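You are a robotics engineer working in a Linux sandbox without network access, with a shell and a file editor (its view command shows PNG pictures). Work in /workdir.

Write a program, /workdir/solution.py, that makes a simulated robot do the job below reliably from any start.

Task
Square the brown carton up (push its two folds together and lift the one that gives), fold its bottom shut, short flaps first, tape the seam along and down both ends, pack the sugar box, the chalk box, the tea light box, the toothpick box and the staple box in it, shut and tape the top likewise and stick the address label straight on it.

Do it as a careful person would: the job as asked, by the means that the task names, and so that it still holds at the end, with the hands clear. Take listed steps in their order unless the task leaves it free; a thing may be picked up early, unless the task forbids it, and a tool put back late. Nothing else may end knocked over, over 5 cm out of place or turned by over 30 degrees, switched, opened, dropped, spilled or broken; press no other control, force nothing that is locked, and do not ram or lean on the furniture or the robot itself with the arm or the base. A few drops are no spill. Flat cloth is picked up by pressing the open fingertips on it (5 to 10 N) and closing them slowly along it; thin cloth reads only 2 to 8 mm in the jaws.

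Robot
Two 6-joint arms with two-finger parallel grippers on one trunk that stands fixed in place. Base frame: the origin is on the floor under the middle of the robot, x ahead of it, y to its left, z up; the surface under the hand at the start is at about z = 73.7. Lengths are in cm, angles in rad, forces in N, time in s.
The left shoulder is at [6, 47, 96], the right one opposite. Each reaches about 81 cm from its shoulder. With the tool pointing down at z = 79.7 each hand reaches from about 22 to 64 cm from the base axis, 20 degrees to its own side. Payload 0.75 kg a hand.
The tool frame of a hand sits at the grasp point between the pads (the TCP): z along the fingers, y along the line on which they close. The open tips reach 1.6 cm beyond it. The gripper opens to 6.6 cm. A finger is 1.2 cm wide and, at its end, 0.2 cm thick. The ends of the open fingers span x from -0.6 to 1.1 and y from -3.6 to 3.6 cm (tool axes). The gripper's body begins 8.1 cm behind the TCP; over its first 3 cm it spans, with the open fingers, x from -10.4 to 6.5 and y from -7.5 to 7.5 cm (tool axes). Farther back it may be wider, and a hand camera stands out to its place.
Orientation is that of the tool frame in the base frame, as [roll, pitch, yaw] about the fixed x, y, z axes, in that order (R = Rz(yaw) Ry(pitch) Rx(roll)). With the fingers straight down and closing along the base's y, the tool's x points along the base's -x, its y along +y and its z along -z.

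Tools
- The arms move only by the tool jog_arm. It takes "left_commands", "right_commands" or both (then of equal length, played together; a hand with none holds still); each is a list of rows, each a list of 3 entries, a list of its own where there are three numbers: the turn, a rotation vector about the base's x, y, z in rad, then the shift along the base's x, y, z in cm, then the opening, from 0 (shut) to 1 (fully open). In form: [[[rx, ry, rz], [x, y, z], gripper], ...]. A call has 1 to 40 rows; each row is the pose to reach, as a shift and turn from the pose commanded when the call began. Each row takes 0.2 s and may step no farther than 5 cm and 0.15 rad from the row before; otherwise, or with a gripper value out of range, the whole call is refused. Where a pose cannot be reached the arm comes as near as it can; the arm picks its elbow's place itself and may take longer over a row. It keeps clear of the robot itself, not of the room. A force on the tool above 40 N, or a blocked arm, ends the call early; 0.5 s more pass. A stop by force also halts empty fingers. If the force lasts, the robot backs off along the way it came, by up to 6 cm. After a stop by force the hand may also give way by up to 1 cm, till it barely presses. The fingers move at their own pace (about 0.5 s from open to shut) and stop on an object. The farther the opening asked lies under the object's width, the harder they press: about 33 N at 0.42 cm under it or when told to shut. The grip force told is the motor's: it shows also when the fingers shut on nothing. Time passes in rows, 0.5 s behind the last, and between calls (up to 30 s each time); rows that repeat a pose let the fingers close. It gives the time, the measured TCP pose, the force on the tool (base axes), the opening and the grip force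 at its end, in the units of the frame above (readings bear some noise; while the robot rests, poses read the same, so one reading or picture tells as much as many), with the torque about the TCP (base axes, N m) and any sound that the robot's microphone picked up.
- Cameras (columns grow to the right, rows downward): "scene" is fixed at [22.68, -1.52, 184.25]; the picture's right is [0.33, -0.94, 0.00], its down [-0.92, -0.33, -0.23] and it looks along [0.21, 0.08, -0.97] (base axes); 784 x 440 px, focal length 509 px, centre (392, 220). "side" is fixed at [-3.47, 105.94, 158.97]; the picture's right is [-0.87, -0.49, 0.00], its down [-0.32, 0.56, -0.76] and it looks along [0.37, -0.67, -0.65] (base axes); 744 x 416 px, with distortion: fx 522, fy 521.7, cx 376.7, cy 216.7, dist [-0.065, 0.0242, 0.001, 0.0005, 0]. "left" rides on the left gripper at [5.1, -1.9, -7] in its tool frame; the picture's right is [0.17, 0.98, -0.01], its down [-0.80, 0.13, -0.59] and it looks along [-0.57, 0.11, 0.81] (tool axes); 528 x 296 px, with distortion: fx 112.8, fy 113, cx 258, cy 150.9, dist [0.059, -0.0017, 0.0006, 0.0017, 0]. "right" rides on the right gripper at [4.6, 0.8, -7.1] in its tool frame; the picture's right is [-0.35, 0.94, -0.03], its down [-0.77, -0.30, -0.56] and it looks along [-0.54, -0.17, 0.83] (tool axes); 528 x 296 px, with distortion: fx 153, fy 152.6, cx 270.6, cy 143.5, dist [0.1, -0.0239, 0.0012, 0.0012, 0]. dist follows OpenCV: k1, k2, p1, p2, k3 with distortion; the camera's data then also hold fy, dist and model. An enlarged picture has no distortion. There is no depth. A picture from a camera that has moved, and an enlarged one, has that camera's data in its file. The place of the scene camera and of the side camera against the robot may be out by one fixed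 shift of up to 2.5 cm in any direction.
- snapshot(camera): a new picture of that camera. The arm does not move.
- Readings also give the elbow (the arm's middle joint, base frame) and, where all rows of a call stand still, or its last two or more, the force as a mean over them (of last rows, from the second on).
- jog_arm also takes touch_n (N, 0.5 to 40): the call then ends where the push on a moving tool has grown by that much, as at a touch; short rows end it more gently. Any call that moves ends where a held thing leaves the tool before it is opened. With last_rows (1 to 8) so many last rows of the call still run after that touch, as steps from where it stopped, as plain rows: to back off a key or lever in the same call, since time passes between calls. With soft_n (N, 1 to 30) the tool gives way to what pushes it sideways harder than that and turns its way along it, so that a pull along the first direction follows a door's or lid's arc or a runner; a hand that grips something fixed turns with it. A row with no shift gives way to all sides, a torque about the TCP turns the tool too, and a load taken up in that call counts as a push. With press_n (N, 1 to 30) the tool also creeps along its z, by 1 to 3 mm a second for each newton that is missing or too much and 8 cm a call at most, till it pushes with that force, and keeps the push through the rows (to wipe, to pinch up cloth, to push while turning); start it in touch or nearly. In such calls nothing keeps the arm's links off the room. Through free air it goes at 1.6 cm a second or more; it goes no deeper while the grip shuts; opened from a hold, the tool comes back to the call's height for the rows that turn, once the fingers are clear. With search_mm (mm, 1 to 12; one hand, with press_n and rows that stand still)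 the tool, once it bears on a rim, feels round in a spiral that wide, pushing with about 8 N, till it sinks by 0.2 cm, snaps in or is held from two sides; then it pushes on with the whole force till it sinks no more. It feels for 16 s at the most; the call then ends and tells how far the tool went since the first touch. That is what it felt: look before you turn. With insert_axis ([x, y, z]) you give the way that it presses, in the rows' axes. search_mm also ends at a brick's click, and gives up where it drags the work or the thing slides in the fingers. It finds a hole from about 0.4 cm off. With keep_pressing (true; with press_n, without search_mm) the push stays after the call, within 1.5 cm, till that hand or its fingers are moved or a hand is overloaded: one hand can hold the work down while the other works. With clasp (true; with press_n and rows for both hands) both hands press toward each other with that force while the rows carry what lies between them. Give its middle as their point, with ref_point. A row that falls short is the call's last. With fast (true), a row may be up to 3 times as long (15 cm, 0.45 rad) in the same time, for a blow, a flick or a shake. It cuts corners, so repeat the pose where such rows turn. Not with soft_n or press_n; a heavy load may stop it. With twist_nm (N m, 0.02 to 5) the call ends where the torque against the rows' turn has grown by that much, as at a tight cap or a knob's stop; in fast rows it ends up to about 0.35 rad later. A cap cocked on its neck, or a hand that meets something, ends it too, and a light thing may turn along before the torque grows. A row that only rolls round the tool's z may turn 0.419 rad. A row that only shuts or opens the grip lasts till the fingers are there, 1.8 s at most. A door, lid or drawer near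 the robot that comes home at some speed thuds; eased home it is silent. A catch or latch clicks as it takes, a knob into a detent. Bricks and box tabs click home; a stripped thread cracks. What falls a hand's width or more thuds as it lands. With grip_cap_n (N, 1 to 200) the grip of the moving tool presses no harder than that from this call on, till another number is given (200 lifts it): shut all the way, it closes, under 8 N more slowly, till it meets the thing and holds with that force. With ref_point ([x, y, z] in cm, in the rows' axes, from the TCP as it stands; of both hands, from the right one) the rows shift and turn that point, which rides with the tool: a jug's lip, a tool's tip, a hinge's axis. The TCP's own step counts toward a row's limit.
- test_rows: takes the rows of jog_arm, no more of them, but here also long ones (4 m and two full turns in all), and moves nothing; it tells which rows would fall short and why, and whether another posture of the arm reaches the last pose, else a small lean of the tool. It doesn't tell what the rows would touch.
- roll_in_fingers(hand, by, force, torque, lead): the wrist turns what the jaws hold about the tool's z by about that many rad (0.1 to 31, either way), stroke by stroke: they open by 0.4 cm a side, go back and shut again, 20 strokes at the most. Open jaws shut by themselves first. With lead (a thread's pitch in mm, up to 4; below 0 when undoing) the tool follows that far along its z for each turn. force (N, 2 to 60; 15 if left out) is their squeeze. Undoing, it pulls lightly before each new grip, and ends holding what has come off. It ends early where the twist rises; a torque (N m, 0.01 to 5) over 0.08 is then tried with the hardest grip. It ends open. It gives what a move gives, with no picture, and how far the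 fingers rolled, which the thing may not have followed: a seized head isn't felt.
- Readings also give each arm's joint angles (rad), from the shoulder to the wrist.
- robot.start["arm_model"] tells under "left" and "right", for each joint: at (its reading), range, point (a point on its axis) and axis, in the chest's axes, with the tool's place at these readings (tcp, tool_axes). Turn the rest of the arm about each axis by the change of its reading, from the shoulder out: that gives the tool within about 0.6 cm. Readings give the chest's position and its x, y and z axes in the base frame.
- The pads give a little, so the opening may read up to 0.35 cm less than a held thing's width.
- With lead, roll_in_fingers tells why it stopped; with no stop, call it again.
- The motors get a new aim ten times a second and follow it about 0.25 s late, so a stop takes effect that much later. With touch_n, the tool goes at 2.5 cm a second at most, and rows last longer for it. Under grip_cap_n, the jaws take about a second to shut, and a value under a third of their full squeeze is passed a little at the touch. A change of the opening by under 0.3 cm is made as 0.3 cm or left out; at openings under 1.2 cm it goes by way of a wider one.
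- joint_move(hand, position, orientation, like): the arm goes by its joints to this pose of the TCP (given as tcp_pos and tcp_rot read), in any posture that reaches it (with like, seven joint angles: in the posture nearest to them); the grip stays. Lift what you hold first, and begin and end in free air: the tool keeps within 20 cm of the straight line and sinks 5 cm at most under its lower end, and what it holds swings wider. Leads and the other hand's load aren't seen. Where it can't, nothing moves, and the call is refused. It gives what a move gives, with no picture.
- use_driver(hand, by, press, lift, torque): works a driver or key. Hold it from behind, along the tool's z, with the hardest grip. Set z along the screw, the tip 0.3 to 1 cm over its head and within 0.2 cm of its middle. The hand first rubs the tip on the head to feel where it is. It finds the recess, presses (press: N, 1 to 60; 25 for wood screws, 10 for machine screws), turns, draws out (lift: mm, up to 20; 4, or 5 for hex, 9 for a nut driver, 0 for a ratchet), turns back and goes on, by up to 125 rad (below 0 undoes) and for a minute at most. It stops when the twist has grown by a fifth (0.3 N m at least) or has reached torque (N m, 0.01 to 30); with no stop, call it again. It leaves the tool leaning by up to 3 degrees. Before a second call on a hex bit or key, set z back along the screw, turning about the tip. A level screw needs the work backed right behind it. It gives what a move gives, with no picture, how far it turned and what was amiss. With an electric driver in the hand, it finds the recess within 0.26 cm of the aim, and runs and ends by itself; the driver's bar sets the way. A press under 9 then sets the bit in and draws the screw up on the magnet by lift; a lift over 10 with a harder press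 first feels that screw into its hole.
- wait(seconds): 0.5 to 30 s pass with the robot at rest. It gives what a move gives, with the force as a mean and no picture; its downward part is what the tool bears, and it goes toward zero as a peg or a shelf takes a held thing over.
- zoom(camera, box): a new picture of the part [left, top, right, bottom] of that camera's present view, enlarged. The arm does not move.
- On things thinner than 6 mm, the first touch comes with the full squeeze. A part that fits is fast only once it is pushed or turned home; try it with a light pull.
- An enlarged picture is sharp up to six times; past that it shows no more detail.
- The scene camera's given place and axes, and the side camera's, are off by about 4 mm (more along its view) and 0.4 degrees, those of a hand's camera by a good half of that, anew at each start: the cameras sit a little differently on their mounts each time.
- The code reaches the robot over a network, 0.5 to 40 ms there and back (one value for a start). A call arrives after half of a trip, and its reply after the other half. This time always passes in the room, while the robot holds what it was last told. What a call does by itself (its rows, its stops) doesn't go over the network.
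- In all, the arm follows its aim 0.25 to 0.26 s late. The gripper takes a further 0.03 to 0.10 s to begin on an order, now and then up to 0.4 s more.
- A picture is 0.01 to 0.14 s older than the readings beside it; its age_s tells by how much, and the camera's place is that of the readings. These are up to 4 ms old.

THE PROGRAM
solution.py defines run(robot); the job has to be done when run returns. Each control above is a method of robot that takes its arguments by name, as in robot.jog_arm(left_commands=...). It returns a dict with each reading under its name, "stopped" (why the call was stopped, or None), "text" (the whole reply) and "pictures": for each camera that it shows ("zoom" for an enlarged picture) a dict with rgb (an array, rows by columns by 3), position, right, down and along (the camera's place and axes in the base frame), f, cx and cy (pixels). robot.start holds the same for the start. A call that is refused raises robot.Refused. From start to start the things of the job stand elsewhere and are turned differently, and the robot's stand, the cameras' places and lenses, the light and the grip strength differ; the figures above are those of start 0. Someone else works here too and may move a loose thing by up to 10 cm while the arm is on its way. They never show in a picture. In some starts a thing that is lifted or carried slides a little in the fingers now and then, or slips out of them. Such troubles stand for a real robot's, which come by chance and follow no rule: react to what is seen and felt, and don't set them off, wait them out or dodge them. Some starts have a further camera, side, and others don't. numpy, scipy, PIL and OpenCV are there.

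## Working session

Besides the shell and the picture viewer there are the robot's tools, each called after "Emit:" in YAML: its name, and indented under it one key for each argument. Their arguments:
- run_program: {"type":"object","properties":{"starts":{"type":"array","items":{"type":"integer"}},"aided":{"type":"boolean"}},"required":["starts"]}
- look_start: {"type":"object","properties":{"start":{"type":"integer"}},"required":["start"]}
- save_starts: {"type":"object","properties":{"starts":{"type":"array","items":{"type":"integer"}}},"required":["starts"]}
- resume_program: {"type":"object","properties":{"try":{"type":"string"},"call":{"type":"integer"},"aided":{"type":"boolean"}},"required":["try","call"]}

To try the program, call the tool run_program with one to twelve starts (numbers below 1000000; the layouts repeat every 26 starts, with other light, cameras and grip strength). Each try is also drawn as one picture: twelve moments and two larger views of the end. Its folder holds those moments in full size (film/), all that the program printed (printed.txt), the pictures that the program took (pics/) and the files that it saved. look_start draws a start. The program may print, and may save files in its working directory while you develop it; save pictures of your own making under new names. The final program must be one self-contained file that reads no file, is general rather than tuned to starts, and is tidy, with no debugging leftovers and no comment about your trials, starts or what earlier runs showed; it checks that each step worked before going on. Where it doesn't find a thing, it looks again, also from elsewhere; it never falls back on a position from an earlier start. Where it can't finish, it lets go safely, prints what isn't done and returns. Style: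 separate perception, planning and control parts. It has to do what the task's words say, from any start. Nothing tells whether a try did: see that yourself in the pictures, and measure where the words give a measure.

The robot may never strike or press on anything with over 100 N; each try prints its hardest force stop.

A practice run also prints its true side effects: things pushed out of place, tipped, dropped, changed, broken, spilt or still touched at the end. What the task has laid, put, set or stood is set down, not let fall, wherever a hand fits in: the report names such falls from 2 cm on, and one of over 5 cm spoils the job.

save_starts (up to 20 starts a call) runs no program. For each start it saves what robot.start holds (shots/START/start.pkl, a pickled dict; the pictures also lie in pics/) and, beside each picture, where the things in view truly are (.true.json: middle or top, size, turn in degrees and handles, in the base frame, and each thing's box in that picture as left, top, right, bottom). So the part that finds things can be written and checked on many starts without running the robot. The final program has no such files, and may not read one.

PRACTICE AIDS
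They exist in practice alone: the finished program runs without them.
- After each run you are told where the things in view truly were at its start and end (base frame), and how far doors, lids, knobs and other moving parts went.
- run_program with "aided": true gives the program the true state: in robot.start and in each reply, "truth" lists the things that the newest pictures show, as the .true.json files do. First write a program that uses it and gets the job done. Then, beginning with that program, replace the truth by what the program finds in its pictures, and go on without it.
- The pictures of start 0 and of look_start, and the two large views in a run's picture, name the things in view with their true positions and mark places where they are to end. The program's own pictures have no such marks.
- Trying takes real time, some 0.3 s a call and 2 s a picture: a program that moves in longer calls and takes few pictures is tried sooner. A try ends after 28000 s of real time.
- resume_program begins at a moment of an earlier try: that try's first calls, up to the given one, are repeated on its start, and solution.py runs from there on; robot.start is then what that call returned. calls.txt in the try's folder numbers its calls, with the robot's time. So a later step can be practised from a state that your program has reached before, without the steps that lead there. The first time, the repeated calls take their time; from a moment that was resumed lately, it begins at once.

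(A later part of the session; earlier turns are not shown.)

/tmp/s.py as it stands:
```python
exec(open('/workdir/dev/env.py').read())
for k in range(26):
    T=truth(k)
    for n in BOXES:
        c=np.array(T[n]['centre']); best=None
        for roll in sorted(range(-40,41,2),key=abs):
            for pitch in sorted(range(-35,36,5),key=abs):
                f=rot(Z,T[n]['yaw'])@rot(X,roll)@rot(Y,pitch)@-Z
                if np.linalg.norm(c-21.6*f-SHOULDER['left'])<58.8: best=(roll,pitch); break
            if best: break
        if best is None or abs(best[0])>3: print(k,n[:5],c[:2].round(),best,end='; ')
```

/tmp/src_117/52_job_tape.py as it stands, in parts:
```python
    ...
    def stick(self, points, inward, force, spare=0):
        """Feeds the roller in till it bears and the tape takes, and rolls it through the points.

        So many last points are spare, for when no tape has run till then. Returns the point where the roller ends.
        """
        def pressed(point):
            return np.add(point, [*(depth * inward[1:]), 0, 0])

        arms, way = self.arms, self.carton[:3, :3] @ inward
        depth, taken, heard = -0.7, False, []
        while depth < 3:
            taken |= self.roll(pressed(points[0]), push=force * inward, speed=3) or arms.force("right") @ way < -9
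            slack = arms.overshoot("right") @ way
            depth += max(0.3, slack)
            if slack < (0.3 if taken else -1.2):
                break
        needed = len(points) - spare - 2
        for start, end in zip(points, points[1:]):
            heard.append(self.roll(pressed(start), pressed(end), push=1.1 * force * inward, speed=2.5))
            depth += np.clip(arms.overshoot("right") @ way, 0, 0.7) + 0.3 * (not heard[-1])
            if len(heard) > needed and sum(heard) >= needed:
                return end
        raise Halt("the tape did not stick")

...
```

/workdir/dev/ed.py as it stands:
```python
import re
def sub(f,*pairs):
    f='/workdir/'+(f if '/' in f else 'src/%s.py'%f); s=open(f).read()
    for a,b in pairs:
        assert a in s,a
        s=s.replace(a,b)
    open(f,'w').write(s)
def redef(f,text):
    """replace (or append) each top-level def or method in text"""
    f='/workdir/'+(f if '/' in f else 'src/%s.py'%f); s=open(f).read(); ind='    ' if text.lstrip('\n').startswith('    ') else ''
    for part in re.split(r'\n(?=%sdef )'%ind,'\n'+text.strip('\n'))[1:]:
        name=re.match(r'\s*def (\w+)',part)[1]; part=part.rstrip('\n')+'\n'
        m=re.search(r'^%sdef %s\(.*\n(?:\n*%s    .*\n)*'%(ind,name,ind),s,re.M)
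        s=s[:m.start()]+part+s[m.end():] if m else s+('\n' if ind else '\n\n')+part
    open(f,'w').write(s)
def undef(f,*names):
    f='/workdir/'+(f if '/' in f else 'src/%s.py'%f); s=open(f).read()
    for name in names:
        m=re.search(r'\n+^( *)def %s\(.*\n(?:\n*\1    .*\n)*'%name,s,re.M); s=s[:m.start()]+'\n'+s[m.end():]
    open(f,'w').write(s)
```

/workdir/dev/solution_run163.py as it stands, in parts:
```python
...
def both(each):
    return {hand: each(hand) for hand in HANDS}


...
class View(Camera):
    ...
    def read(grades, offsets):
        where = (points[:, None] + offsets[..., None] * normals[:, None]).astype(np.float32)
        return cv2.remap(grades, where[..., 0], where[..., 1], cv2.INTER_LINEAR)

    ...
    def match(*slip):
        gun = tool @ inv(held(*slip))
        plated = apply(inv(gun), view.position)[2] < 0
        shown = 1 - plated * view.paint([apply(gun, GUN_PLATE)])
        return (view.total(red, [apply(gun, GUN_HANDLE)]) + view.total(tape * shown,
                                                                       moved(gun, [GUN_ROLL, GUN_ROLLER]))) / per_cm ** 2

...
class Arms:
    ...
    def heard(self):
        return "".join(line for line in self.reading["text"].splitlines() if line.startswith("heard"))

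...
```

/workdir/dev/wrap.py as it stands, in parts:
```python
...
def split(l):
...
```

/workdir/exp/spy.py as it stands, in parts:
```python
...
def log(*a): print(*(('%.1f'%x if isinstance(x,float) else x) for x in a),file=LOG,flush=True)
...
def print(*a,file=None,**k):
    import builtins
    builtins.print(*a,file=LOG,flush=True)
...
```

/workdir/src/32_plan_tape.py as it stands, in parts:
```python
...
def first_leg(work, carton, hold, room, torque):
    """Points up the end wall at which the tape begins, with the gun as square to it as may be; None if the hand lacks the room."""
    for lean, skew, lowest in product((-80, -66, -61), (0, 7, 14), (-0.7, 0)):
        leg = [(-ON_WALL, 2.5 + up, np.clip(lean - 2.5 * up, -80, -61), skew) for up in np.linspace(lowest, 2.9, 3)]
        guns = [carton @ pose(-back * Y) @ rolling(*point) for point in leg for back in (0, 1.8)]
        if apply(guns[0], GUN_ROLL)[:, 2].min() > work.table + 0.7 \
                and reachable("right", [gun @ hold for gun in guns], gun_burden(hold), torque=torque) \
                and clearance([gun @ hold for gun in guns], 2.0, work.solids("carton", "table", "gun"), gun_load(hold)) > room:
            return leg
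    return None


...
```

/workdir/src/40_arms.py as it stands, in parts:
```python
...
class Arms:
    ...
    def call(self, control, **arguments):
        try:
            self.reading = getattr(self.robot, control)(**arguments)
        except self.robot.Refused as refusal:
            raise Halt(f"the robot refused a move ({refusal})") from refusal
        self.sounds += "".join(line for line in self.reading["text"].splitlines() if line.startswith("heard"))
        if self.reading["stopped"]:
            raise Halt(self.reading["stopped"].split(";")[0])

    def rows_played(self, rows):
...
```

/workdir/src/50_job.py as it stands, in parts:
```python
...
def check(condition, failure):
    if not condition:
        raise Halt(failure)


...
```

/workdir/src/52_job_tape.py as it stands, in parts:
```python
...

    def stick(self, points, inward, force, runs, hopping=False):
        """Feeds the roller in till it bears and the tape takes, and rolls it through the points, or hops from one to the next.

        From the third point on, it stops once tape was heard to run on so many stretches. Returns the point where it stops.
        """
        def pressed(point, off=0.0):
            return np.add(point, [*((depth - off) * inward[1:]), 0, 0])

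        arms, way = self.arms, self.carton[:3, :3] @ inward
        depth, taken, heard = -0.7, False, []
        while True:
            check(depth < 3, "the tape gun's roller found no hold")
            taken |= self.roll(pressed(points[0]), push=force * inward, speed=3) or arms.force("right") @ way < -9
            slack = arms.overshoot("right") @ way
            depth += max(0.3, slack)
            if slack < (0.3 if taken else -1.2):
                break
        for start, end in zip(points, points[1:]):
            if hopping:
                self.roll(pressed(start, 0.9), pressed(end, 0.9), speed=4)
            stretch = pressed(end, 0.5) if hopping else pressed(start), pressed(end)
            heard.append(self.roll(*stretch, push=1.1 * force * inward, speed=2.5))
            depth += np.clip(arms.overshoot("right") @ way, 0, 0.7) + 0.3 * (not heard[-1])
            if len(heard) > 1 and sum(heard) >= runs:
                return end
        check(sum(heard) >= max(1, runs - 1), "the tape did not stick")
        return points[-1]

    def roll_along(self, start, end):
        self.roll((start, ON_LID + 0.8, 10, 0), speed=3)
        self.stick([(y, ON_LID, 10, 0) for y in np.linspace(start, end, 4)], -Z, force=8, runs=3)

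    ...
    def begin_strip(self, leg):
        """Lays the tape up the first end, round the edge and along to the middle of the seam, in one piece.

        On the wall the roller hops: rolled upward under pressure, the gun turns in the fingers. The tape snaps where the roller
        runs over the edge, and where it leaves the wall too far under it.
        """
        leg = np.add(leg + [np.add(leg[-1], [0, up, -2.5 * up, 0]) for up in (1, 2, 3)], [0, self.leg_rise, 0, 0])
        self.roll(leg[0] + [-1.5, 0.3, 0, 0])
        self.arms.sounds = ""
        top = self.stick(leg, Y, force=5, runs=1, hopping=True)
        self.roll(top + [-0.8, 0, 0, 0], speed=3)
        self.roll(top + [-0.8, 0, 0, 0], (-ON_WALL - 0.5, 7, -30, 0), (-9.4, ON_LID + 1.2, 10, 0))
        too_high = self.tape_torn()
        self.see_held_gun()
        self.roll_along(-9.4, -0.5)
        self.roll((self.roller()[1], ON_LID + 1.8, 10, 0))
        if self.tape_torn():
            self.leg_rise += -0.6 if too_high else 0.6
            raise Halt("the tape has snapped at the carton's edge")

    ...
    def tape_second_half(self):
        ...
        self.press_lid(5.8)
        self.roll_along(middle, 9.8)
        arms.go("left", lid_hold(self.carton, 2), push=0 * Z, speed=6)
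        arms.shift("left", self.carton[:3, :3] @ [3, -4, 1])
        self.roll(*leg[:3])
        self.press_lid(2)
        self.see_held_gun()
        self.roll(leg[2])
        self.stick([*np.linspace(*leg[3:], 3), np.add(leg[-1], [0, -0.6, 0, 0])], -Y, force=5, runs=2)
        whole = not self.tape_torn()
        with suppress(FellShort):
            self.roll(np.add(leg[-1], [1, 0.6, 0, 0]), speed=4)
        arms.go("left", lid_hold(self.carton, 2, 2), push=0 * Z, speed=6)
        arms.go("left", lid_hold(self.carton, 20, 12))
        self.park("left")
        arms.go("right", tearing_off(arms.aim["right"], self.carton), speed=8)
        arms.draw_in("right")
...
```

```bash
cd /workdir && show(){ awk -v a=$2 -v b=$3 '{ if (match($1,/^[#!][0-9]+/)) k=substr($1,2)+0; if (k>=a && k<=b) print }' runs/$1/log.txt | cut -d'|' -f1 | grep -v '^#[0-9]* l [^r]*$' | cut -c1-200; }; show 168_start1097 640 671; sed -n '/def commands/,/def move/p;/def settle/,$p' src/40_arms.py
```

```text
#648 r [ 48.3 -39.8  81. ] e [ 0.2 -0.2 -0.7] F [0 0 2] o 4.8 
#649 r [ 47.9 -39.8  80.9] e [-0.2 -0.2 -0.8] F [-2 -1  0] o 4.8 
#650 r [ 47.9 -39.7  81.2] e [-0.3 -0.1 -0.5] F [-2  0 -2] o 4.8 
#651 r [ 48.1 -39.6  81.3] e [-0.1 -0.  -0.4] F [ 4  0 -3] o 4.8 
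#653 r [ 49.9 -39.1  76.4] e [0.7 0.2 0.8] F [-4 -1  2] o 4.8 
#654 r [ 49.9 -39.1  76. ] e [0.7 0.2 0.5] F [1 0 2] o 4.8 
#655 r [ 49.4 -39.2  75.6] e [0.2 0.1 0.1] F [0 0 2] o 4.8 
#656 r [ 49.1 -39.3  73.5] e [-0.4 -0.1 -0.2] F [-4 -2  2] o 4.8 
#657 r [ 49.3 -39.2  73.6] e [-0.2 -0.  -0.2] F [-3  0  1] o 2.2 
#658 r [ 63.3 -39.   99.4] e [-0.7 -0.  -0.6] F [-7 -1 -5] o 2.2 
#659 r [ 42.4 -32.2 105.5] e [ 0.1 -0.4 -1.1] F [ 6  2 -3] o 2.2 
#660 r [ 43.7 -31.7 114.2] e [ 0.3 -0.4 -1.5] F [ 4  2 -3] o 2.2 
#661 r [ 43.5 -31.7 121.1] e [ 0.3 -0.3 -1.1] F [-4 -1 -3] o 2.2 
#662 r [ 43.5 -31.6 121.1] e [ 0.4 -0.2 -1.1] F [-4  0 -3] o 2.2 
#664 l [32.9  4.  94. ] e [-0.1 -0.1 -0.1] F [-1  0  1] o 6.6 r [ 61.2 -20.9 104.2] e [ 0.3 -0.2 -1.2] F [-4 -2 -3] o 2.2 
#667 r [ 62.7 -22.6  87. ] e [ 0.2 -0.3 -1.1] F [-4 -2 -1] o 2.2 
#670 r [ 62.3 -21.9  84.5] e [ 0.  -0.1 -1.2] F [-3 -1 -1] o 2.2 
#671 r [ 61.4 -20.6  84.3] e [-0.3  0.7 -1.1] F [ 4 -3 -1] o 2.2 
    def commands(self, hand, path, pushes):
        """The poses to command so that the hand follows a path and pushes with the given forces."""
        poses, before = [], self.solve(hand, self.aim[hand], self.joints(hand))
        for T, push in zip(path, pushes):
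            q = self.solve(hand, T, before)
            own, extra = joint_torques(hand, q, push, self.contact[hand], self.burden[hand])
            band = JOINT_DRAG + JOINT_DRAG_UNDER_LOAD * np.abs(own + extra)
            self.drag[hand] = np.clip(self.drag[hand] + 2 * (q - before), -band, band)
            sent = q - self.zero[hand] + JOINT_SAG * own + extra / JOINT_STIFFNESS + self.drag[hand] + self.trim[hand]
            sent[4] = np.copysign(max(abs(sent[4]), 0.025), sent[4])  # a wrist that is quite straight has no definite roll
            poses.append(off_platform(forward(hand, sent)[0], round(max(self.gap[hand], self.opening(hand))), self.contact[hand]))
            before = q
        return poses

    def eased(self, hand, route):
        """A list of postures with shorter steps wherever the shoulder has little strength to spare for lifting."""
        steps = route[:1]
        for a, b in zip(route, route[1:]):
            strained = b[1] < a[1] and shoulder_torque(hand, a, self.burden[hand]) > LIFTING_TORQUE - 0.6
            steps += list(np.linspace(a, b, 2 + 4 * strained)[1:])
        return steps

    def follow(self, **routes):
        """Moves each of the arms through a list of postures."""
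        routes = {hand: self.eased(hand, route) for hand, route in routes.items()}
        rows = max(map(len, routes.values()))
        for hand in routes:
            self.trim[hand] = np.zeros(6)
        self.play({hand: ([self.base[hand] @ forward(hand, route[min(row, len(route) - 1)])[0] for row in range(rows)],
                          [0 * Z] * rows) for hand, route in routes.items()}, {})

    def move(self, left=None, right=None, gap=None, push=None, speed=15.0, turn=32.0, hold=0, **options):
    def settle(self, *hands, within=0.2, tries=3):
        """Corrects the commands of hands till they read what is aimed at, unless something holds them off."""
        for _ in range(tries):
            errors = {hand: self.tip(hand) - apply(self.aim[hand], TIP) for hand in hands}
            off = [hand for hand, error in errors.items() if np.linalg.norm(error) > within and self.force(hand) @ unit(error) < 9]
            if not off:
                return
            for hand in off:
                q = self.joints(hand)
                self.trim[hand] = self.trim[hand] + 0.8 * (self.solve(hand, self.aim[hand], q) - q)
            self.move(**{hand: self.aim[hand] for hand in off})

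    def descend(self, hand, path, speed):
        """Lowers a hand along a path. False if it comes down on something."""
        self.go(hand, path, speed=speed)
        if self.overshoot(hand)[2] > 0.6:
            self.settle(hand, within=0.6, tries=2)
        return self.overshoot(hand)[2] < 0.85
```

```bash
cd /workdir && cat > /tmp/d.py <<'E'
import glob,re
for d in sorted(glob.glob('runs/16[028]_start*/log.txt')):
    out=[]; 
    for l in open(d):
        if l.strip().startswith('!') and ('left the tool' in l or 'out of' in l or 'force' in l): out.append(('slip' if 'left the tool' in l else 'short' if 'out of' in l else 'force')+('R' if 'right hand' in l else 'L'))
        m=re.match(r'#\d+ r \[ *4[23]\.\d? +-3[12]\.\d? +12[012]\.\d? *\] e \[(.*?)\]',l)
        if m:
            z=m[1].split()[2]
            if not out or out[-1]!=z: out.append(z)
    if any(o[0] in 'sf' for o in out) or '1098' in d: print(d[5:18],' '.join(out))
E
python3 /tmp/d.py
```

```text
160_start1064 -0.3 -0.2 slipR -0.2 -0.3 slipL -0.4 -0.3
160_start1066 -0.4 -0.3 shortR
162_start1073 -0.2 -0.3 -0.2 slipR -0.3 -0.2
162_start1074 -0.2 slipR -0.3 shortR shortR shortR
162_start1075 -0.2 slipL shortR -0.2
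162_start1077 -0.4 -0.3 -0.2 shortR shortR
162_start1080 -0.3 slipL -0.4
162_start1081 -0.2 -0.3 slipL slipL slipL -0.5
162_start1082 -0.2 slipL slipR -0.3
168_start1047 -0.1 slipL slipL slipL -0.4 shortR shortR
168_start1065 -0.2 slipL shortR -0.2
168_start1074 -0.3 shortR shortR shortR
168_start1084 -0.2 shortL
168_start1097 slipL -0.9 slipL -1.1 shortR -0.2 -2. slipR slipR -0.2
168_start1098 -0.3 -0.2
168_start1099 -0.3 -0.2 slipR -0.2
```

```bash
cd /workdir && n=$(grep -n "left the tool" runs/168_start1097/log.txt | head -1 | cut -d: -f1); head -$n runs/168_start1097/log.txt | grep " r \[" | tail -3 | cut -d'|' -f1; sed -n "${n}p" runs/168_start1097/log.txt | cut -c1-250; tail -n +$n runs/168_start1097/log.txt | grep " r \[" | head -4 | cut -d'|' -f1; grep -B3 -A3 "^#.* r \[ *4[23].* 12[012].* -2\. \]" runs/168_start1097/log.txt | cut -d'|' -f1 | cut -c1-220
```

```text
#62 r [ 10.1 -76.1 106. ] e [ 0.1 -0.1  0. ] F [-1 -1 -3] o 6.6 
#75 l [38.5 21.8 80.2] e [0.1 0.2 0. ] F [-2  2  0] o 6.6 r [  8.7 -77.6 105.8] e [ 0. -0.  0.] F [ 0  0 -2] o 6.6 
#78 r [  8.7 -77.6 105.8] e [ 0. -0.  0.] F [ 0 -1 -3] o 6.6 
  !95 stopped in row 3 (left hand): the held thing left the tool; the commanded pose is now the 
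#97 l [46.4 23.3 78.8] e [-0.  0.  0.] F [ 0  0 -1] o 0.2 r [  8.7 -77.6 105.8] e [0. 0. 0.] F [1 0 1] o 6.6 
#100 r [  8.7 -77.6 105.8] e [0. 0. 0.] F [ 0  1 -1] o 6.6 
#121 l [43.5 15.8 79.9] e [-0.1 -0.2  0.1] F [1 0 2] o 0.0 r [ 48.4 -18.2  80.3] e [ 0.   0.2 -0.4] F [-6 -3  0] o 6.6 
#123 l [43.5 15.9 73.4] e [-0.  -0.1  0. ] F [-3  1  3] o 0.0 r [ 48.2 -18.5  73.7] e [-0.2 -0.1 -0.6] F [-4 -2  3] o 6.6 
#839 r [ 63.2 -39.2  99.8] e [-0.1 -0.2 -0.2] F [-8 -1 -6] o 2.2 
#840 r [ 42.2 -31.9 106.3] e [-0.1 -0.1 -0.3] F [ 4  2 -2] o 2.2 
#841 r [ 43.4 -31.3 114.9] e [-0.   0.  -0.8] F [ 4  1 -3] o 2.2 
#842 r [ 43.3 -31.4 120.2] e [ 0.1  0.1 -2. ] F [-3 -2 -1] o 0.0 
  !842 stopped in row 6 (right hand): the held thing left the tool; the commanded pose is now the heard: thud
#843 
Trying again: stopped in row 6 (right hand): the held thing left the tool.
```

```bash
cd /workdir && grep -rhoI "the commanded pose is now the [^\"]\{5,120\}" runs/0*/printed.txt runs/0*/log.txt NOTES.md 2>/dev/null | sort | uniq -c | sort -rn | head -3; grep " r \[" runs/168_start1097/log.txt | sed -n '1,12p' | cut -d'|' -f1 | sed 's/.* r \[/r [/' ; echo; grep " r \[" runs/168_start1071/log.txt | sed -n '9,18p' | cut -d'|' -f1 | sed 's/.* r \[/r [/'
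```

```text
      8 the commanded pose is now the measured one']
      2 the commanded pose is now the measured []
      2 the commanded pose is now the measured
r [ 10.1 -76.  106. ] e [ 0.1 -0.  -0. ] F [ 1 -5  2] o 6.6 
r [ 49.6 -16.4  91.9] e [  8.6 -12.8   2.6] F [-4 -4 -1] o 6.6 
r [40.7 -3.5 89.5] e [-0.3  0.1  0.1] F [-3 -5  0] o 6.6 
r [ 46.3 -15.5  84.8] e [0.  0.  0.1] F [ 6  3 -2] o 6.6 
r [ 32.8 -17.9  92.4] e [ 0.   0.  -0.1] F [ 2  5 -1] o 6.6 
r [36.  -4.  99.4] e [ 0.  -0.   0.2] F [-4 -8 -3] o 6.6 
r [ 45.9 -13.8  99.3] e [ 0.2 -0.3 -0. ] F [9 4 1] o 6.6 
r [41.7 -7.4 89.1] e [-0.1 -0.1 -0. ] F [ 5  5 -2] o 6.6 
r [26.  -3.5 92. ] e [-0.2  0.1 -0. ] F [ 1  7 -2] o 6.6 
r [ 46.6 -23.1  92.8] e [-0. -0. -0.] F [ 5  0 -2] o 6.6 
r [ 10.1 -76.1 106. ] e [ 0.1 -0.1  0. ] F [-1 -1 -3] o 6.6 
r [  8.7 -77.6 105.8] e [ 0. -0.  0.] F [ 0  0 -2] o 6.6 

r [ 45.3 -22.4  91. ] e [ 0.1 -0.1  0. ] F [ 4  1 -2] o 6.6 
r [24.6 -2.8 90.4] e [-0.1  0.   0.2] F [ 0 -6  0] o 6.6 
r [ 10.2 -76.  106. ] e [ 0.2  0.  -0. ] F [ 0 -4  1] o 6.6 
r [ 48.1 -18.   81.6] e [-0.1  0.2  0.4] F [-4 -3  1] o 6.6 
r [ 48.2 -18.   75.1] e [-0.   0.2  0.2] F [1 0 2] o 6.6 
r [ 48.  -18.   74.5] e [-0.2  0.2  0. ] F [-1 -1  2] o 6.6 
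r [ 48.1 -18.1  74.4] e [-0.1  0.1  0.2] F [-1 -2  4] o 6.6 
r [ 48.1 -18.   74.4] e [-0.1  0.2  0.6] F [-6 -3 12] o 6.6 
r [ 48.1 -18.   74.4] e [-0.1  0.2  0.3] F [3 2 4] o 6.6 
r [ 48.  -18.1  74.4] e [-0.2  0.1  0. ] F [ 4  2 -3] o 6.6 
```

```bash
cd /workdir && cat > /tmp/e.py <<'E'
exec(open('/workdir/dev/ed.py').read())
sub('52_job_tape',
('''    def stick(self, points, inward, force, runs, hopping=False):
        """Feeds the roller in till it bears and the tape takes, and rolls it through the points, or hops from one to the next.

        From the third point on, it stops once tape was heard to run on so many stretches. Returns the point where it stops.
''','''    def stick(self, points, inward, force, spare=0, hopping=False):
        """Feeds the roller in till it bears and the tape takes, and rolls it through the points, or hops from one to the next.

        So many last points are spare, for when no tape has run on the stretch before. Returns the point where the roller ends.
'''),
('''        for start, end in zip(points, points[1:]):
            if hopping:''','''        needed = len(points) - spare - 2
        for start, end in zip(points, points[1:]):
            if hopping:'''),
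('''            if len(heard) > 1 and sum(heard) >= runs:
                return end
        check(sum(heard) >= max(1, runs - 1), "the tape did not stick")
        return points[-1]
''','''            if len(heard) > needed and heard[-1]:
                break
        check(sum(heard) >= needed, "the tape did not stick")
        return points[len(heard)]
'''),
('-Z, force=8, runs=3)','-Z, force=8)'),
('force=5, runs=1, hopping=True)','force=5, spare=3, hopping=True)'),
('-Y, force=5, runs=2)','-Y, force=5, spare=1)'))
sub('32_plan_tape',('np.linspace(lowest, 2.9, 3)','np.linspace(lowest, 2.6, 3)'))
sub('40_arms',('''        if self.reading["stopped"]:
''','''        if self.reading["stopped"]:
            self.adrift = both(lambda _: 0.1)  # a stop resets what both hands are commanded
'''))
E
python3 /tmp/e.py && sed -n '/def stick/,/def roll_along/p' src/52_job_tape.py && cat dev/final.sh && dev/final.sh
```

```text
    def stick(self, points, inward, force, spare=0, hopping=False):
        """Feeds the roller in till it bears and the tape takes, and rolls it through the points, or hops from one to the next.

        So many last points are spare, for when no tape has run on the stretch before. Returns the point where the roller ends.
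        """
        def pressed(point, off=0.0):
            return np.add(point, [*((depth - off) * inward[1:]), 0, 0])

        arms, way = self.arms, self.carton[:3, :3] @ inward
        depth, taken, heard = -0.7, False, []
        while True:
            check(depth < 3, "the tape gun's roller found no hold")
            taken |= self.roll(pressed(points[0]), push=force * inward, speed=3) or arms.force("right") @ way < -9
            slack = arms.overshoot("right") @ way
            depth += max(0.3, slack)
            if slack < (0.3 if taken else -1.2):
                break
        needed = len(points) - spare - 2
        for start, end in zip(points, points[1:]):
            if hopping:
                self.roll(pressed(start, 0.9), pressed(end, 0.9), speed=4)
            stretch = pressed(end, 0.5) if hopping else pressed(start), pressed(end)
            heard.append(self.roll(*stretch, push=1.1 * force * inward, speed=2.5))
            depth += np.clip(arms.overshoot("right") @ way, 0, 0.7) + 0.3 * (not heard[-1])
            if len(heard) > needed and heard[-1]:
                break
        check(sum(heard) >= needed, "the tape did not stick")
        return points[len(heard)]

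    def roll_along(self, start, end):
#!/bin/bash
cd /workdir; cat src/*.py > solution.py; python3 -m py_compile solution.py && python3 - <<'P'
import re,ast,collections
s=open('/workdir/solution.py').read(); c=collections.Counter(re.findall(r'\w+',s)); t=ast.parse(s)
names={n.name for n in ast.walk(t) if isinstance(n,(ast.FunctionDef,ast.ClassDef))}|{n.id for n in ast.walk(t) if isinstance(n,ast.Name) and isinstance(n.ctx,ast.Store)}|{a.asname or a.name for n in ast.walk(t) if isinstance(n,(ast.Import,ast.ImportFrom)) for a in n.names}|{n.attr for n in ast.walk(t) if isinstance(n,ast.Attribute) and isinstance(n.ctx,ast.Store)}
print('unused',[n for n in names if c[n]<2 and n!='run'])
for f in ast.walk(t):
    if isinstance(f,ast.FunctionDef):
        st={n.id for n in ast.walk(f) if isinstance(n,ast.Name) and isinstance(n.ctx,ast.Store)}|{a.arg for a in f.args.args}; ld={n.id for n in ast.walk(f) if isinstance(n,ast.Name) and isinstance(n.ctx,ast.Load)}
        if st-ld-{'_','self'}: print('local',f.name,st-ld-{'_','self'})
L=s.split('\n'); print(len(L),'lines; over 140:',sum(len(l)>140 for l in L),'max',max(map(len,L)),'; 3 blank lines:',len(re.findall(r'\n\n\n\n',s)), '; short gaps:',re.findall(r'[^\n]\n\n?(?=((?:def|class) \w+))',s))
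P
unused []
2767 lines; over 140: 0 max 135 ; 3 blank lines: 0 ; short gaps: ['def hand_points']
```

```bash
cd /workdir && cp solution.py dev/solution_run169.py && grep -n -B2 "^def hand_points" solution.py && grep -n "open(\|pickle\|truth\|import " solution.py
```

```text
802-
803-@lru_cache(maxsize=None)
804:def hand_points(gap):
6:import re
7:from contextlib import suppress
8:from functools import lru_cache, partial
9:from itertools import chain, cycle, islice, product
11:import cv2
12:import numpy as np
13:from scipy import ndimage, optimize
14:from scipy.spatial.transform import Rotation
```

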